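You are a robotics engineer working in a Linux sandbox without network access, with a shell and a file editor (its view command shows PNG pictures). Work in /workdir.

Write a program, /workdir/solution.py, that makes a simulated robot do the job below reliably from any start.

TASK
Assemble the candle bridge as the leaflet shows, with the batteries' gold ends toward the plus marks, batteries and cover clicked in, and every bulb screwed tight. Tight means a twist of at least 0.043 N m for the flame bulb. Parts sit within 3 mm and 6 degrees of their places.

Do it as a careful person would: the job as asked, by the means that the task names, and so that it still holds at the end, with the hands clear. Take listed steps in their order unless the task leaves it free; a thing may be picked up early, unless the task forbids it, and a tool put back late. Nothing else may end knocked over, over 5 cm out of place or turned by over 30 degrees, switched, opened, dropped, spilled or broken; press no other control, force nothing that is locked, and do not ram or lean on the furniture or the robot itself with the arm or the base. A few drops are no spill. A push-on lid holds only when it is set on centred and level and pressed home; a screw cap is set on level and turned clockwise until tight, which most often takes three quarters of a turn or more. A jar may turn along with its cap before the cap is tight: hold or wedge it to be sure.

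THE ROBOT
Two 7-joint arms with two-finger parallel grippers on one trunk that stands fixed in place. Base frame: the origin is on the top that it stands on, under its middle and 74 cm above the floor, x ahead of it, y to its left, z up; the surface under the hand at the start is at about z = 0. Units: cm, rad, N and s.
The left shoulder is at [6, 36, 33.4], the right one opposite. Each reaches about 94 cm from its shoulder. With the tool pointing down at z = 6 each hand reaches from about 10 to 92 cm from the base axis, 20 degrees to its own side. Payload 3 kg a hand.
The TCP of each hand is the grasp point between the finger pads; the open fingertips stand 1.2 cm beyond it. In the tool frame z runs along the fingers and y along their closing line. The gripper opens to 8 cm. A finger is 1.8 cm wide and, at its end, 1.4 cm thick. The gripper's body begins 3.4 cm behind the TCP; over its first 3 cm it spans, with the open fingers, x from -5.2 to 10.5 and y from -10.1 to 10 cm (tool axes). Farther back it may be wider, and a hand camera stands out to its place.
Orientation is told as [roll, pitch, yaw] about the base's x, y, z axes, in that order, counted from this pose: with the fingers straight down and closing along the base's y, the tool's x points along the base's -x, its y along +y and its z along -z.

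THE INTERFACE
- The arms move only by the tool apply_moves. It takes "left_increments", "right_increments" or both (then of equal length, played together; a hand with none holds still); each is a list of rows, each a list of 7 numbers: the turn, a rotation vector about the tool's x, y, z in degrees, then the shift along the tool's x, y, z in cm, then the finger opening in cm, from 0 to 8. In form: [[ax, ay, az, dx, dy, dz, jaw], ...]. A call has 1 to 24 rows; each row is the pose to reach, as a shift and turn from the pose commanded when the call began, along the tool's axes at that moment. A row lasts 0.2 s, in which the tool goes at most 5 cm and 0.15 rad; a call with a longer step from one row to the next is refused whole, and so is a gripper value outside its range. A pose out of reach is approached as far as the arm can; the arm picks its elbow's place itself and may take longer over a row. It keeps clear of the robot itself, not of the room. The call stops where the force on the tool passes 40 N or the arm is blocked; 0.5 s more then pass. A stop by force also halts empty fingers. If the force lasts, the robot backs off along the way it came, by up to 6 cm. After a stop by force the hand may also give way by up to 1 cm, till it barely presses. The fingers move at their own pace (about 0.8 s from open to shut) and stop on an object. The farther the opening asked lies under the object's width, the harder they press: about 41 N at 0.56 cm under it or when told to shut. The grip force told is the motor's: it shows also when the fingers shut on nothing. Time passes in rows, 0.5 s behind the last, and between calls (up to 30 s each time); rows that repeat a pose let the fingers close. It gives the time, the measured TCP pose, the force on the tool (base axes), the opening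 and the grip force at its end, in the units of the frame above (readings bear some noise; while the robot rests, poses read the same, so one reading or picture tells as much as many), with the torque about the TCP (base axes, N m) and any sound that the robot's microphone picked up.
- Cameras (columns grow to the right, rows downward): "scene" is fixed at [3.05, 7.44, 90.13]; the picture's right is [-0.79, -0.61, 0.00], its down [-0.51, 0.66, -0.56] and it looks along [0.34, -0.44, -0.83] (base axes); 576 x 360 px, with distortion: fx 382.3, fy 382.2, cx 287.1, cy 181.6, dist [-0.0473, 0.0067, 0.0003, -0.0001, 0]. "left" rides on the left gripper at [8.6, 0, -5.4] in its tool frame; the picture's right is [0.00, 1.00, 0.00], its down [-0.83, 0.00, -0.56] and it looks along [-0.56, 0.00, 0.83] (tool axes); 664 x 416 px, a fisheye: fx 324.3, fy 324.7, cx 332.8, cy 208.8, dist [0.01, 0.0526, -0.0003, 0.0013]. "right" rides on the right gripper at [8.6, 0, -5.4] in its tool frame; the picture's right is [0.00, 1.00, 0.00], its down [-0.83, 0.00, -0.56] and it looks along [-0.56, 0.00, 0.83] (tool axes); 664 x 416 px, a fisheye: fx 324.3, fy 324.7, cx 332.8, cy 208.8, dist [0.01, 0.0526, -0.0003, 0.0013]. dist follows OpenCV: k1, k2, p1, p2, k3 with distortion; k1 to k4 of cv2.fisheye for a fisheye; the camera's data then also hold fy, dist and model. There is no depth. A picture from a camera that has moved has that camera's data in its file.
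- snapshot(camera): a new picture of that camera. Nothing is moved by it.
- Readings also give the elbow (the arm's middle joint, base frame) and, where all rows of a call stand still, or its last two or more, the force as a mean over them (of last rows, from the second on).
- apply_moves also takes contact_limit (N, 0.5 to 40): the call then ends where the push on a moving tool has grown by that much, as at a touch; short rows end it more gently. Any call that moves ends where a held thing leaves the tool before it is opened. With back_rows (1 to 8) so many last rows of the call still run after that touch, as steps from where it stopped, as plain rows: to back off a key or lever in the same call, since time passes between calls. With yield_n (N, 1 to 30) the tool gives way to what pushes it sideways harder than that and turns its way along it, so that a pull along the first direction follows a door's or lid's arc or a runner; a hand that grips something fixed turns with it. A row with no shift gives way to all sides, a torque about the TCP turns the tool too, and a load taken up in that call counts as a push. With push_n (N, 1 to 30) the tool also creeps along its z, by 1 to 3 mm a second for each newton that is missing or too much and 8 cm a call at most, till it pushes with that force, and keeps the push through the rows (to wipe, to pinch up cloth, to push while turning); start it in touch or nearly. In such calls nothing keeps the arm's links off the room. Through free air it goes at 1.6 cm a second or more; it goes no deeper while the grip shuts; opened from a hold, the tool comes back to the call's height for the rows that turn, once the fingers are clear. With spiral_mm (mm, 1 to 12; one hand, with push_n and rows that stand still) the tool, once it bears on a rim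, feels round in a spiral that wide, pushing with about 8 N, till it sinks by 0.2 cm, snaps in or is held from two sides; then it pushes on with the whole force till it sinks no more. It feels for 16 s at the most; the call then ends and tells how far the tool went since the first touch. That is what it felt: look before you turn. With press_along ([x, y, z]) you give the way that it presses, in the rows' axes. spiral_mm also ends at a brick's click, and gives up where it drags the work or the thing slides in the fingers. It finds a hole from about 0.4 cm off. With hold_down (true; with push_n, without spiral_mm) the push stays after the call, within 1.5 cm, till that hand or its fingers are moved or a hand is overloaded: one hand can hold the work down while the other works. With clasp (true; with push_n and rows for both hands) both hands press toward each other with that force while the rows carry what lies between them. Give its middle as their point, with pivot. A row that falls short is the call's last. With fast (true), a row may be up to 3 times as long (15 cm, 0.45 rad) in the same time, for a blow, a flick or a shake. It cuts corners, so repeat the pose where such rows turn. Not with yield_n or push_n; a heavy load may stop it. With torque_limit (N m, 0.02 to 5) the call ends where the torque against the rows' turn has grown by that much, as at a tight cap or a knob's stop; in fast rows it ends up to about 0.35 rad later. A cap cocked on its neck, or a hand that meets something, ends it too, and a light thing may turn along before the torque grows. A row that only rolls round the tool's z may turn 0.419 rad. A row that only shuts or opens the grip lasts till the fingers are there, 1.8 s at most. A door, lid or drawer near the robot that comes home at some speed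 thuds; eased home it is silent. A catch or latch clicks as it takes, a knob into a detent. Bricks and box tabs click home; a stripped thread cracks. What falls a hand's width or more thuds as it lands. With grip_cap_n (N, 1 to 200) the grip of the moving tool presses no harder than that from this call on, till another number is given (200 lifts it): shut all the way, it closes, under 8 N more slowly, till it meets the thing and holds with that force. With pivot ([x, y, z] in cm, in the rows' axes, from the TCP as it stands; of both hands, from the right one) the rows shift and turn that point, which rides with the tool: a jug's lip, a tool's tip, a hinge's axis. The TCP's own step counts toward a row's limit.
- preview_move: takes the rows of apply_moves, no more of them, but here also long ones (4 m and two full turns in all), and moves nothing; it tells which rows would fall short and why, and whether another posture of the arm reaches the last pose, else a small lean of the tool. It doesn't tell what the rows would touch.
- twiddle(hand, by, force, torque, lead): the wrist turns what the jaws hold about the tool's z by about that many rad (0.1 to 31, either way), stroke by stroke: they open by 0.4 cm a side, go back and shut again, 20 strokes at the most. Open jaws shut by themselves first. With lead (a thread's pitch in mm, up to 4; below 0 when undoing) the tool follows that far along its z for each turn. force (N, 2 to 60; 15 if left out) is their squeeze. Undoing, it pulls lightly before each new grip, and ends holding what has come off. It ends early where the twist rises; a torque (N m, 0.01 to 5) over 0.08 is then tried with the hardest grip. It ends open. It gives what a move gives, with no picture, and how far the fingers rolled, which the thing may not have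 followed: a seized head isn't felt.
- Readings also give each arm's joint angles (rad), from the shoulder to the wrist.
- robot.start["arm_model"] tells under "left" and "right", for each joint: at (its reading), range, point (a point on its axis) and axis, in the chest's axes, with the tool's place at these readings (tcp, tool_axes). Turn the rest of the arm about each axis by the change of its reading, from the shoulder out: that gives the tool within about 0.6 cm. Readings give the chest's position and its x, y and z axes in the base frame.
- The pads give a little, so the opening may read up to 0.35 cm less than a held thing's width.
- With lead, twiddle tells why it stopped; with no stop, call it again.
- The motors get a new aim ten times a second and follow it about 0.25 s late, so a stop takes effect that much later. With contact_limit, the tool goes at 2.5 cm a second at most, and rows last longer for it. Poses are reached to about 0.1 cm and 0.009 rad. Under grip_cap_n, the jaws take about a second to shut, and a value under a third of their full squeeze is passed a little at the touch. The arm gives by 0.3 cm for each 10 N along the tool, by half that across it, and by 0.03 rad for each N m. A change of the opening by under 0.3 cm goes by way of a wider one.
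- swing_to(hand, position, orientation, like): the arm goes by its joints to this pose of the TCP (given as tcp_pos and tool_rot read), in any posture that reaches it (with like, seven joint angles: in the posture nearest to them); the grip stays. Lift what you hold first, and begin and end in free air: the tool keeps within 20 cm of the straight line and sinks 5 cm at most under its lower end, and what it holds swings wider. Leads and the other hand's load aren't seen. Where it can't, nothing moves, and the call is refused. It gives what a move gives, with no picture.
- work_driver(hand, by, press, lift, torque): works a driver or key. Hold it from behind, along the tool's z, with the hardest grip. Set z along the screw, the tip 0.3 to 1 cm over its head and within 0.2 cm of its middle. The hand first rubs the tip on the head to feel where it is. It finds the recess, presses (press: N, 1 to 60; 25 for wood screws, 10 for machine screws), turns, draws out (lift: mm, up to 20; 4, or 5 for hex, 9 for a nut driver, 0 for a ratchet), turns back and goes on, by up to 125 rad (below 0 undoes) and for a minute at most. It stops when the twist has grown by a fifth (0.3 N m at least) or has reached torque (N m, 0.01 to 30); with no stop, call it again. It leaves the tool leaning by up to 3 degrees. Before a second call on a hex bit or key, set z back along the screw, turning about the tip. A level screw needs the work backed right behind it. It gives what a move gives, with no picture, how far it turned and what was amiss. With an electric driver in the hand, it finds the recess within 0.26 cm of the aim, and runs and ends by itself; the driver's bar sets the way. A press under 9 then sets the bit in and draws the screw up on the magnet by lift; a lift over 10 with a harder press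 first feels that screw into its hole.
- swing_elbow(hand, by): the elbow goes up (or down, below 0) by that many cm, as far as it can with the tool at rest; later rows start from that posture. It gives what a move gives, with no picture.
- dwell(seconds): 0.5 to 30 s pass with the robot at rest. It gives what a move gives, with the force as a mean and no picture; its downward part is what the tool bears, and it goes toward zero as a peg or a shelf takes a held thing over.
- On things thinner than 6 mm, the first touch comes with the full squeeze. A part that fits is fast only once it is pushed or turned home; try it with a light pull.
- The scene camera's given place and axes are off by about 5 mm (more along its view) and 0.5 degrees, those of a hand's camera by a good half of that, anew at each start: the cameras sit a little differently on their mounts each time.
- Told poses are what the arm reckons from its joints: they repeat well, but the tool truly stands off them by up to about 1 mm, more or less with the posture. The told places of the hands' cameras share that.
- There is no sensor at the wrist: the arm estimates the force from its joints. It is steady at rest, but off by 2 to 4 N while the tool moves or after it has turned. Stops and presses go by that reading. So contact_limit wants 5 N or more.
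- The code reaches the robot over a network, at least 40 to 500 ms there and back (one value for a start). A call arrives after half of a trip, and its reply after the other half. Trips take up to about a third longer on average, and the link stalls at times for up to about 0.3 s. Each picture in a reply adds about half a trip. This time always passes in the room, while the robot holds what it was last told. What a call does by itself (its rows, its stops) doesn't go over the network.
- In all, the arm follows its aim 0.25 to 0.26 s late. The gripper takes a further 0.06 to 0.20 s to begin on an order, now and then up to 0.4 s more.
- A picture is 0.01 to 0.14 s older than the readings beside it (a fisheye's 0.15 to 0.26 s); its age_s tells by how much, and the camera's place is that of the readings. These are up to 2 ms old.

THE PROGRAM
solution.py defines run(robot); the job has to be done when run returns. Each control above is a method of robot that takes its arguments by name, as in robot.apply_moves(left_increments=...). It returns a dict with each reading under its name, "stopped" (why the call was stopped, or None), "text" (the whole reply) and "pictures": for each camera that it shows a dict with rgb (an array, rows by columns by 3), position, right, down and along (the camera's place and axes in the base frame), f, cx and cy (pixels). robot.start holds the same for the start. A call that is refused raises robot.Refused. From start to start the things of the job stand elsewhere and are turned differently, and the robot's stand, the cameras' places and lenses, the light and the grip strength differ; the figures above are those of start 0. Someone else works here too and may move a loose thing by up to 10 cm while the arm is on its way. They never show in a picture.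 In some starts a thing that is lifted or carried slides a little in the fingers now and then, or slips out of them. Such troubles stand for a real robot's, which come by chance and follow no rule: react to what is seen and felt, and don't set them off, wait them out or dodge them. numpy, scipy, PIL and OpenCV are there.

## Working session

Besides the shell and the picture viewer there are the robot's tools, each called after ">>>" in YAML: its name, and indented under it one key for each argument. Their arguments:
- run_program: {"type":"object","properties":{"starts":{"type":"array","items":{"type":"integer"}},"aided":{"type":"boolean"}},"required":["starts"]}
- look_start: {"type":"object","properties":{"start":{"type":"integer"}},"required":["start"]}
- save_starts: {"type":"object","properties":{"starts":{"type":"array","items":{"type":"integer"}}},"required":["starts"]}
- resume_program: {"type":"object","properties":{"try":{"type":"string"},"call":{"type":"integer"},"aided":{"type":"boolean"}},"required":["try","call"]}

Start 0 reads:
clock: 0.0
left_tcp_pos: [55.33, -8.76, 34.65]
left_tool_rot: [0.0, -0.002, 0.0]
left_contact_force: [0.0, 0.0, 0.0]
left_ft_torque: [0.0, 0.0, 0.0]
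left_opening: 7.99
left_gripper_force: 0.1
left_joint angles: [0.642, 0.36, 0.113, 1.545, -0.044, 1.237, 0.763]
left_elbow: [20.51, 23.99, 60.09]
right_tcp_pos: [19.25, -75.82, 31.93]
right_tool_rot: [0.0, 0.0, 0.0]
right_contact_force: [0.0, 0.0, 0.0]
right_ft_torque: [0.0, 0.0, 0.0]
right_opening: 7.99
right_gripper_force: 0.0
right_joint angles: [-0.71, -0.428, -0.51, 2.492, -0.237, 1.04, -1.059]
right_elbow: [-1.58, -34.82, 65.08]
chest position: [-0.02, 0.0, 33.4]
chest axes: [[1.0, 0.0004, 0.0], [-0.0004, 1.0, 0.0], [0.0, 0.0, 1.0]]
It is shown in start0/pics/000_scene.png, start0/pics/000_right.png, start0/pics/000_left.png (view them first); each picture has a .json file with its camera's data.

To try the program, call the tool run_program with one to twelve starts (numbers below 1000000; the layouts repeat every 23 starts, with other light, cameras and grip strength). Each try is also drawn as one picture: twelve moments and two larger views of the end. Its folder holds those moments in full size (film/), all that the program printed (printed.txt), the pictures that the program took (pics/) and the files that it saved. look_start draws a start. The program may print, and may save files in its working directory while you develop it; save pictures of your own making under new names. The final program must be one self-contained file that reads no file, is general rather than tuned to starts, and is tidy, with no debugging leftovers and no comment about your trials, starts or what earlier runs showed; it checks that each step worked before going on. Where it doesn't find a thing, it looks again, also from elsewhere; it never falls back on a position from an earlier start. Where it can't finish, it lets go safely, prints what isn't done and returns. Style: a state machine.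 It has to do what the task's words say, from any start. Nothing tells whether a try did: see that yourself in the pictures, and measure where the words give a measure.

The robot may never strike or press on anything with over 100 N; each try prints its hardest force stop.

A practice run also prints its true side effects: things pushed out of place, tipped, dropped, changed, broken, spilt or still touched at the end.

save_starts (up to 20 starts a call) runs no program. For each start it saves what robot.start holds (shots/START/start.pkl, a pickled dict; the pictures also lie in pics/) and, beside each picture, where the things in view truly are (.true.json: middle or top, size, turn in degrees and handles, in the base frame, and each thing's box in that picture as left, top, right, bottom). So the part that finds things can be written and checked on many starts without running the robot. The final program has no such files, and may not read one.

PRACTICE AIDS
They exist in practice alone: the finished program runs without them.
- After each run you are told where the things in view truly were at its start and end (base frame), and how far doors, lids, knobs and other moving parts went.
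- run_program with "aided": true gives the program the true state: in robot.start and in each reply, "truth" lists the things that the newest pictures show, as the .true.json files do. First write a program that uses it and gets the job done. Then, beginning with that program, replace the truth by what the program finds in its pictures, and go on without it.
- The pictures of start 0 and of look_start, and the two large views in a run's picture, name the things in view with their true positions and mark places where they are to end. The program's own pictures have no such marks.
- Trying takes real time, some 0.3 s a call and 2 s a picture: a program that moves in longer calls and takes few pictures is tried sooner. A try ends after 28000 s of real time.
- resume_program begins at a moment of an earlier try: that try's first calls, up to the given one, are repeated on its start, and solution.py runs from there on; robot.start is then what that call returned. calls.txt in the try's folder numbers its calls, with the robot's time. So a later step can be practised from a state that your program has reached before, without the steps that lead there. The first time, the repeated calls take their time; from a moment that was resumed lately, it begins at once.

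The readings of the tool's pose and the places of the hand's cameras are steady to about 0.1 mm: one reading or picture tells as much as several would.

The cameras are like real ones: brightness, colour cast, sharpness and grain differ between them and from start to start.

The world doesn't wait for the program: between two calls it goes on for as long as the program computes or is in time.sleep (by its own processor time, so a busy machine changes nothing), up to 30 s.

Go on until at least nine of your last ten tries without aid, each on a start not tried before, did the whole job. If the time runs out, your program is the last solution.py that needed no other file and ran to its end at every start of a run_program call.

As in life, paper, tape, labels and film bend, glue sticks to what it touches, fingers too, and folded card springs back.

```bash
cd /workdir; ls -laR . | head -60; for f in start0/pics/*.json; do echo $f; cat $f; echo; done; nproc; free -g; python3 -c "import cv2, scipy, numpy; print(cv2.__version__, scipy.__version__, numpy.__version__)"; pip list 2>/dev/null
```

```text
.:
total 16
drwxr-xr-x  4 agent agent 4096 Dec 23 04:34 .
drwxr-xr-x 22 root  root  4096 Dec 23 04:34 ..
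drwxr-xr-x  2 agent agent 4096 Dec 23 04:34 pics
drwxr-xr-x  3 agent agent 4096 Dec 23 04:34 start0

./pics:
total 8
drwxr-xr-x 2 agent agent 4096 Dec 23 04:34 .
drwxr-xr-x 4 agent agent 4096 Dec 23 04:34 ..

./start0:
total 12
drwxr-xr-x 3 agent agent 4096 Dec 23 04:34 .
drwxr-xr-x 4 agent agent 4096 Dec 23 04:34 ..
drwxr-xr-x 2 agent agent 4096 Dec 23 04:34 pics

./start0/pics:
total 1052
drwxr-xr-x 2 agent agent   4096 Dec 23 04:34 .
drwxr-xr-x 3 agent agent   4096 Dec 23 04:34 ..
-rw-r--r-- 1 agent agent    266 Jan  1  1970 000_left.json
-rw-r--r-- 1 agent agent 366803 Jan  1  1970 000_left.png
-rw-r--r-- 1 agent agent    265 Jan  1  1970 000_right.json
-rw-r--r-- 1 agent agent 320343 Jan  1  1970 000_right.png
-rw-r--r-- 1 agent agent    272 Jan  1  1970 000_scene.json
-rw-r--r-- 1 agent agent 362634 Jan  1  1970 000_scene.png
start0/pics/000_left.json
{"position": [46.7, -8.81, 40.05], "right": [-0.0008, 1.0, -0.0002], "down": [0.8264, 0.0007, 0.5631], "along": [0.5631, 0.0003, -0.8264], "f": 324.3, "cx": 332.8, "cy": 208.8, "fy": 324.7, "dist": [0.01, 0.0526, -0.0003, 0.0013], "model": "fisheye", "age_s": 0.167}
start0/pics/000_right.json
{"position": [10.51, -75.81, 37.33], "right": [-0.0, 1.0, 0.0002], "down": [0.8268, -0.0001, 0.5624], "along": [0.5624, 0.0002, -0.8268], "f": 324.3, "cx": 332.8, "cy": 208.8, "fy": 324.7, "dist": [0.01, 0.0526, -0.0003, 0.0013], "model": "fisheye", "age_s": 0.163}
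start0/pics/000_scene.json
{"position": [3.05, 7.44, 90.13], "right": [-0.7931, -0.609, 0.0], "down": [-0.5051, 0.6577, -0.5588], "along": [0.3403, -0.4432, -0.8293], "f": 382.3, "cx": 287.1, "cy": 181.6, "fy": 382.2, "dist": [-0.0473, 0.0067, 0.0003, -0.0001, 0], "model": "radial", "age_s": 0.029}
2
               total        used        free      shared  buff/cache   available
Mem:               3           0           3           0           0           3
Swap:              0           0           0
4.12.0 1.16.1 2.3.5
```

View /workdir/start0/pics/000_scene.png

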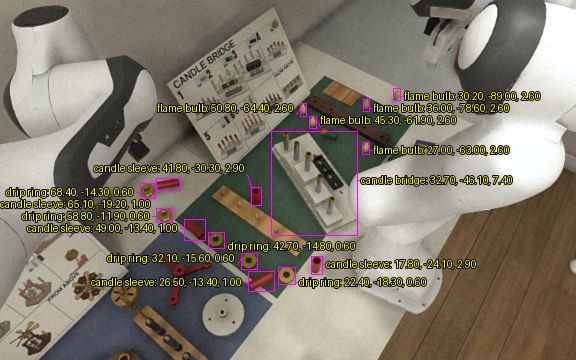

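View /workdir/start0/pics/000_right.png

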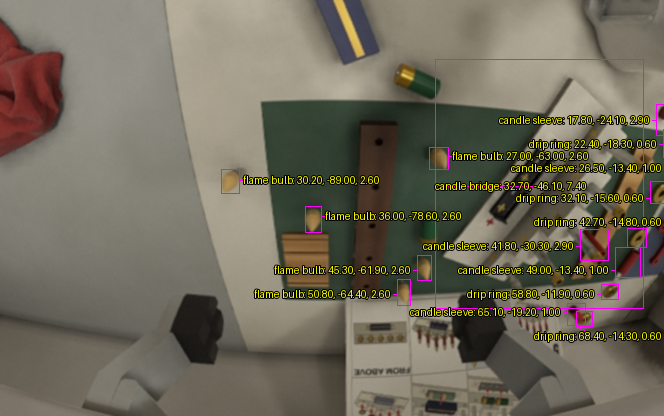

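View /workdir/start0/pics/000_left.png

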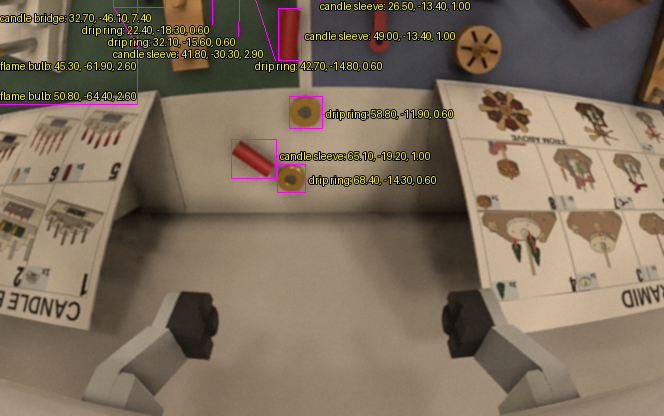

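>>> save_starts:
  starts: [0,1,2,3,4,5,6,7,8,9,10,11,12,13,14,15,16,17,18,19]

```text
shots/0: start.pkl, pics/000_scene.true.json, pics/000_right.true.json, pics/000_left.true.json
shots/1: start.pkl, pics/000_scene.true.json, pics/000_right.true.json, pics/000_left.true.json
shots/2: start.pkl, pics/000_scene.true.json, pics/000_right.true.json, pics/000_left.true.json
shots/3: start.pkl, pics/000_scene.true.json, pics/000_right.true.json, pics/000_left.true.json
shots/4: start.pkl, pics/000_scene.true.json, pics/000_right.true.json, pics/000_left.true.json
shots/5: start.pkl, pics/000_scene.true.json, pics/000_right.true.json, pics/000_left.true.json
shots/6: start.pkl, pics/000_scene.true.json, pics/000_right.true.json, pics/000_left.true.json
shots/7: start.pkl, pics/000_scene.true.json, pics/000_right.true.json, pics/000_left.true.json
shots/8: start.pkl, pics/000_scene.true.json, pics/000_right.true.json, pics/000_left.true.json
shots/9: start.pkl, pics/000_scene.true.json, pics/000_right.true.json, pics/000_left.true.json
shots/10: start.pkl, pics/000_scene.true.json, pics/000_right.true.json, pics/000_left.true.json
shots/11: start.pkl, pics/000_scene.true.json, pics/000_right.true.json, pics/000_left.true.json
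shots/12: start.pkl, pics/000_scene.true.json, pics/000_right.true.json, pics/000_left.true.json
shots/13: start.pkl, pics/000_scene.true.json, pics/000_right.true.json, pics/000_left.true.json
shots/14: start.pkl, pics/000_scene.true.json, pics/000_right.true.json, pics/000_left.true.json
shots/15: start.pkl, pics/000_scene.true.json, pics/000_right.true.json, pics/000_left.true.json
shots/16: start.pkl, pics/000_scene.true.json, pics/000_right.true.json, pics/000_left.true.json
shots/17: start.pkl, pics/000_scene.true.json, pics/000_right.true.json, pics/000_left.true.json
shots/18: start.pkl, pics/000_scene.true.json, pics/000_right.true.json, pics/000_left.true.json
shots/19: start.pkl, pics/000_scene.true.json, pics/000_right.true.json, pics/000_left.true.json
```

>>> save_starts:
  starts: [20,21,22]

```text
shots/20: start.pkl, pics/000_scene.true.json, pics/000_right.true.json, pics/000_left.true.json
shots/21: start.pkl, pics/000_scene.true.json, pics/000_right.true.json, pics/000_left.true.json
shots/22: start.pkl, pics/000_scene.true.json, pics/000_right.true.json, pics/000_left.true.json
```

```bash
cd /workdir; ls -R shots/0; cat shots/0/pics/000_scene.true.json; echo; cat shots/0/pics/000_right.true.json; echo; python3 -c "
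import pickle
d=pickle.load(open('shots/0/start.pkl','rb'))
for k,v in d.items():
    if k=='pictures':
        for c,p in v.items(): print(c,{a:(b if a!='rgb' else b.shape) for a,b in p.items()})
    else: print(k,repr(v))
"
```

```text
shots/0:
pics
start.pkl

shots/0/pics:
000_left.json
000_left.png
000_left.true.json
000_right.json
000_right.png
000_right.true.json
000_scene.json
000_scene.png
000_scene.true.json
{"time_s": 0.0, "things": [{"name": "candle bridge", "centre": [32.7, -46.1, 7.4], "size": [32.0, 13.0, 14.8], "yaw": -25.0, "tilt": 0, "foot_top_z": [0.0, 14.8], "box": [271, 131, 357, 235]}, {"name": "drip ring", "centre": [22.4, -18.3, 0.6], "size": [4.0, 4.0, 1.1], "yaw": -45.0, "tilt": 0, "foot_top_z": [0.0, 1.1], "box": [278, 267, 295, 284]}, {"name": "candle sleeve", "centre": [17.8, -24.1, 2.9], "size": [2.2, 2.2, 5.8], "yaw": -177.0, "tilt": 0, "foot_top_z": [0.0, 5.8], "box": [311, 256, 322, 274]}, {"name": "drip ring", "centre": [58.8, -11.9, 0.6], "size": [4.0, 4.0, 1.1], "yaw": -32.0, "tilt": 0, "foot_top_z": [0.0, 1.1], "box": [156, 208, 172, 222]}, {"name": "candle sleeve", "centre": [26.5, -13.4, 1.0], "size": [2.2, 2.2, 5.8], "yaw": -24.0, "tilt": 90, "foot_top_z": [-0.4, 2.5], "box": [248, 271, 274, 291]}, {"name": "drip ring", "centre": [32.1, -15.6, 0.6], "size": [4.0, 4.0, 1.1], "yaw": 96.0, "tilt": 0, "foot_top_z": [0.0, 1.1], "box": [241, 253, 257, 269]}, {"name": "candle sleeve", "centre": [41.8, -30.3, 2.9], "size": [2.2, 2.2, 5.8], "yaw": 148.0, "tilt": 0, "foot_top_z": [0.0, 5.8], "box": [251, 187, 261, 205]}, {"name": "drip ring", "centre": [42.7, -14.8, 0.6], "size": [4.0, 4.0, 1.1], "yaw": 26.0, "tilt": 0, "foot_top_z": [0.0, 1.1], "box": [208, 232, 224, 248]}, {"name": "candle sleeve", "centre": [65.1, -19.2, 1.0], "size": [2.2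, 2.2, 5.8], "yaw": -40.0, "tilt": 90, "foot_top_z": [-0.4, 2.5], "box": [156, 178, 180, 190]}, {"name": "drip ring", "centre": [68.4, -14.3, 0.6], "size": [4.0, 4.0, 1.1], "yaw": 75.0, "tilt": 0, "foot_top_z": [0.0, 1.1], "box": [140, 183, 155, 198]}, {"name": "candle sleeve", "centre": [49.0, -13.4, 1.0], "size": [2.2, 2.2, 5.8], "yaw": -96.0, "tilt": 90, "foot_top_z": [-0.4, 2.5], "box": [184, 219, 205, 240]}, {"name": "flame bulb", "centre": [45.3, -61.9, 2.6], "size": [2.0, 2.0, 5.2], "yaw": 53.0, "tilt": 0, "foot_top_z": [0.0, 5.2], "box": [309, 116, 316, 128]}, {"name": "flame bulb", "centre": [27.0, -63.0, 2.6], "size": [2.0, 2.0, 5.2], "yaw": 63.0, "tilt": 0, "foot_top_z": [0.0, 5.2], "box": [362, 142, 369, 154]}, {"name": "flame bulb", "centre": [30.2, -89.0, 2.6], "size": [2.0, 2.0, 5.2], "yaw": 119.0, "tilt": 0, "foot_top_z": [0.0, 5.2], "box": [393, 88, 400, 100]}, {"name": "flame bulb", "centre": [50.8, -64.4, 2.6], "size": [2.0, 2.0, 5.2], "yaw": 25.0, "tilt": 0, "foot_top_z": [0.0, 5.2], "box": [300, 103, 306, 116]}, {"name": "flame bulb", "centre": [36.0, -78.6, 2.6], "size": [2.0, 2.0, 5.2], "yaw": 0.0, "tilt": 0, "foot_top_z": [0.0, 5.2], "box": [363, 99, 369, 111]}]}
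{"time_s": 0.0, "things": [{"name": "candle bridge", "centre": [32.7, -46.1, 7.4], "size": [32.0, 13.0, 14.8], "yaw": -25.0, "tilt": 0, "foot_top_z": [0.0, 14.8], "box": [435, 59, 643, 308]}, {"name": "drip ring", "centre": [22.4, -18.3, 0.6], "size": [4.0, 4.0, 1.1], "yaw": -45.0, "tilt": 0, "foot_top_z": [0.0, 1.1], "box": [663, 129, 686, 157]}, {"name": "candle sleeve", "centre": [17.8, -24.1, 2.9], "size": [2.2, 2.2, 5.8], "yaw": -177.0, "tilt": 0, "foot_top_z": [0.0, 5.8], "box": [656, 104, 699, 135]}, {"name": "drip ring", "centre": [58.8, -11.9, 0.6], "size": [4.0, 4.0, 1.1], "yaw": -32.0, "tilt": 0, "foot_top_z": [0.0, 1.1], "box": [601, 284, 618, 299]}, {"name": "candle sleeve", "centre": [26.5, -13.4, 1.0], "size": [2.2, 2.2, 5.8], "yaw": -24.0, "tilt": 90, "foot_top_z": [-0.4, 2.5], "box": [670, 154, 694, 179]}, {"name": "drip ring", "centre": [32.1, -15.6, 0.6], "size": [4.0, 4.0, 1.1], "yaw": 96.0, "tilt": 0, "foot_top_z": [0.0, 1.1], "box": [650, 181, 670, 203]}, {"name": "candle sleeve", "centre": [41.8, -30.3, 2.9], "size": [2.2, 2.2, 5.8], "yaw": 148.0, "tilt": 0, "foot_top_z": [0.0, 5.8], "box": [580, 229, 608, 260]}, {"name": "drip ring", "centre": [42.7, -14.8, 0.6], "size": [4.0, 4.0, 1.1], "yaw": 26.0, "tilt": 0, "foot_top_z": [0.0, 1.1], "box": [627, 228, 646, 247]}, {"name": "candle sleeve", "centre": [65.1, -19.2, 1.0], "size": [2.2, 2.2, 5.8], "yaw": -40.0, "tilt": 90, "foot_top_z": [-0.4, 2.5], "box": [567, 303, 585, 325]}, {"name": "drip ring", "centre": [68.4, -14.3, 0.6], "size": [4.0, 4.0, 1.1], "yaw": 75.0, "tilt": 0, "foot_top_z": [0.0, 1.1], "box": [576, 311, 592, 326]}, {"name": "candle sleeve", "centre": [49.0, -13.4, 1.0], "size": [2.2, 2.2, 5.8], "yaw": -96.0, "tilt": 90, "foot_top_z": [-0.4, 2.5], "box": [615, 247, 640, 277]}, {"name":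 "flame bulb", "centre": [45.3, -61.9, 2.6], "size": [2.0, 2.0, 5.2], "yaw": 53.0, "tilt": 0, "foot_top_z": [0.0, 5.2], "box": [417, 255, 431, 280]}, {"name": "flame bulb", "centre": [27.0, -63.0, 2.6], "size": [2.0, 2.0, 5.2], "yaw": 63.0, "tilt": 0, "foot_top_z": [0.0, 5.2], "box": [429, 147, 448, 169]}, {"name": "flame bulb", "centre": [30.2, -89.0, 2.6], "size": [2.0, 2.0, 5.2], "yaw": 119.0, "tilt": 0, "foot_top_z": [0.0, 5.2], "box": [221, 169, 239, 193]}, {"name": "flame bulb", "centre": [50.8, -64.4, 2.6], "size": [2.0, 2.0, 5.2], "yaw": 25.0, "tilt": 0, "foot_top_z": [0.0, 5.2], "box": [397, 279, 410, 305]}, {"name": "flame bulb", "centre": [36.0, -78.6, 2.6], "size": [2.0, 2.0, 5.2], "yaw": 0.0, "tilt": 0, "foot_top_z": [0.0, 5.2], "box": [305, 206, 321, 232]}]}
stopped None
text 'clock: 0.0\nleft_tcp_pos: [55.33, -8.76, 34.65]\nleft_tool_rot: [0.0, -0.002, 0.0]\nleft_contact_force: [0.0, 0.0, 0.0]\nleft_ft_torque: [0.0, 0.0, 0.0]\nleft_opening: 7.99\nleft_gripper_force: 0.1\nleft_joint angles: [0.642, 0.36, 0.113, 1.545, -0.044, 1.237, 0.763]\nleft_elbow: [20.51, 23.99, 60.09]\nright_tcp_pos: [19.25, -75.82, 31.93]\nright_tool_rot: [0.0, 0.0, 0.0]\nright_contact_force: [0.0, 0.0, 0.0]\nright_ft_torque: [0.0, 0.0, 0.0]\nright_opening: 7.99\nright_gripper_force: 0.0\nright_joint angles: [-0.71, -0.428, -0.51, 2.492, -0.237, 1.04, -1.059]\nright_elbow: [-1.58, -34.82, 65.08]\nchest position: [-0.02, 0.0, 33.4]\nchest axes: [[1.0, 0.0004, 0.0], [-0.0004, 1.0, 0.0], [0.0, 0.0, 1.0]]'
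clock 0.0
left_tcp_pos [55.33, -8.76, 34.65]
left_tool_rot [0.0, -0.002, 0.0]
left_contact_force [0.0, 0.0, 0.0]
left_ft_torque [0.0, 0.0, 0.0]
left_opening 7.99
left_gripper_force 0.1
left_joint angles [0.642, 0.36, 0.113, 1.545, -0.044, 1.237, 0.763]
left_elbow [20.51, 23.99, 60.09]
right_tcp_pos [19.25, -75.82, 31.93]
right_tool_rot [0.0, 0.0, 0.0]
right_contact_force [0.0, 0.0, 0.0]
right_ft_torque [0.0, 0.0, 0.0]
right_opening 7.99
right_gripper_force 0.0
right_joint angles [-0.71, -0.428, -0.51, 2.492, -0.237, 1.04, -1.059]
right_elbow [-1.58, -34.82, 65.08]
chest position [-0.02, 0.0, 33.4]
chest axes [[1.0, 0.0004, 0.0], [-0.0004, 1.0, 0.0], [0.0, 0.0, 1.0]]
scene {'position': array([ 3.05,  7.44, 90.13]), 'right': array([-0.7931, -0.609 ,  0.    ]), 'down': array([-0.5051,  0.6577, -0.5588]), 'along': array([ 0.3403, -0.4432, -0.8293]), 'f': 382.3, 'cx': 287.1, 'cy': 181.6, 'fy': 382.2, 'dist': array([-0.0473,  0.0067,  0.0003, -0.0001,  0.    ]), 'model': 'radial', 'age_s': 0.029, 'rgb': (360, 576, 3)}
right {'position': array([ 10.51, -75.81,  37.33]), 'right': array([-0.e+00,  1.e+00,  2.e-04]), 'down': array([ 8.268e-01, -1.000e-04,  5.624e-01]), 'along': array([ 5.624e-01,  2.000e-04, -8.268e-01]), 'f': 324.3, 'cx': 332.8, 'cy': 208.8, 'fy': 324.7, 'dist': array([ 0.01  ,  0.0526, -0.0003,  0.0013]), 'model': 'fisheye', 'age_s': 0.163, 'rgb': (416, 664, 3)}
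left {'position': array([46.7 , -8.81, 40.05]), 'right': array([-8.e-04,  1.e+00, -2.e-04]), 'down': array([8.264e-01, 7.000e-04, 5.631e-01]), 'along': array([ 5.631e-01,  3.000e-04, -8.264e-01]), 'f': 324.3, 'cx': 332.8, 'cy': 208.8, 'fy': 324.7, 'dist': array([ 0.01  ,  0.0526, -0.0003,  0.0013]), 'model': 'fisheye', 'age_s': 0.167, 'rgb': (416, 664, 3)}
arm_model {'left': {'at': [0.64228, 0.36024, 0.11362, 1.54531, -0.04294, 1.23779, 0.76306], 'range': [[-2.86234, 2.86234], [-1.72788, 1.72788], [-2.86234, 2.86234], [0.10472, 3.03687], [-2.86234, 2.86234], [-0.57596, 3.12414], [-3.64774, 2.07694]], 'point': [[6.0, 36.0, 0.0], [6.0, 36.0, 0.0], [14.92, 29.33, 29.58], [20.5, 23.98, 26.69], [48.93, -2.69, 21.95], [48.93, -2.69, 21.95], [55.31, -8.77, 11.26]], 'axis': [[0.0, 0.0, -1.0], [0.599, 0.8007, 0.0], [-0.2822, 0.2111, -0.9358], [0.6801, 0.732, -0.04], [-0.6836, 0.653, 0.3262], [0.6909, 0.723, 0.0006], [-0.0009, 0.0001, 1.0]], 'slides': [False, False, False, False, False, False, False], 'tcp': [55.31, -8.77, 1.26], 'tool_axes': [[-1.0, -0.0004, -0.0009], [-0.0004, 1.0, -0.0001], [0.0009, -0.0001, -1.0]]}, 'right': {'at': [-0.70948, -0.42708, -0.51033, 2.49181, -0.23667, 1.04039, -1.05907], 'range': [[-2.86234, 2.86234], [-1.72788, 1.72788], [-2.86234, 2.86234], [0.10472, 3.03687], [-2.86234, 2.86234], [-0.57596, 3.12414], [-3.64774, 2.07694]], 'point': [[6.0, -36.0, 0.0], [6.0, -36.0, 0.0], [-3.93, -27.47, 28.77], [-1.58, -34.8, 31.75], [14.93, -68.17, 19.23], [14.93, -68.17, 19.23], [19.24, -75.84, 8.53]], 'axis': [[0.0, 0.0, 1.0], [0.6515, 0.7587, 0.0], [-0.3142, 0.2698, 0.9102], [0.9058, 0.3723, 0.2023], [0.4222, -0.7521, -0.506], [0.872, 0.4894, 0.0001], [0.0, 0.0002, -1.0]], 'slides': [False, False, False, False, False, False, False], 'tcp': [19.24, -75.84, -1.47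], 'tool_axes': [[-1.0, 0.0002, 0.0], [0.0002, 1.0, 0.0002], [0.0, 0.0002, -1.0]]}}
```

```bash
cd /workdir; mkdir -p v; python3 -c "
import cv2
for c in ['scene','right','left']:
    im=cv2.imread(f'shots/0/pics/000_{c}.png'); print(im.shape)
    cv2.imwrite(f'v/{c}.png',cv2.resize(im,None,fx=2.5,fy=2.5,interpolation=cv2.INTER_CUBIC))
"
```

```text
(360, 576, 3)
(416, 664, 3)
(416, 664, 3)
```

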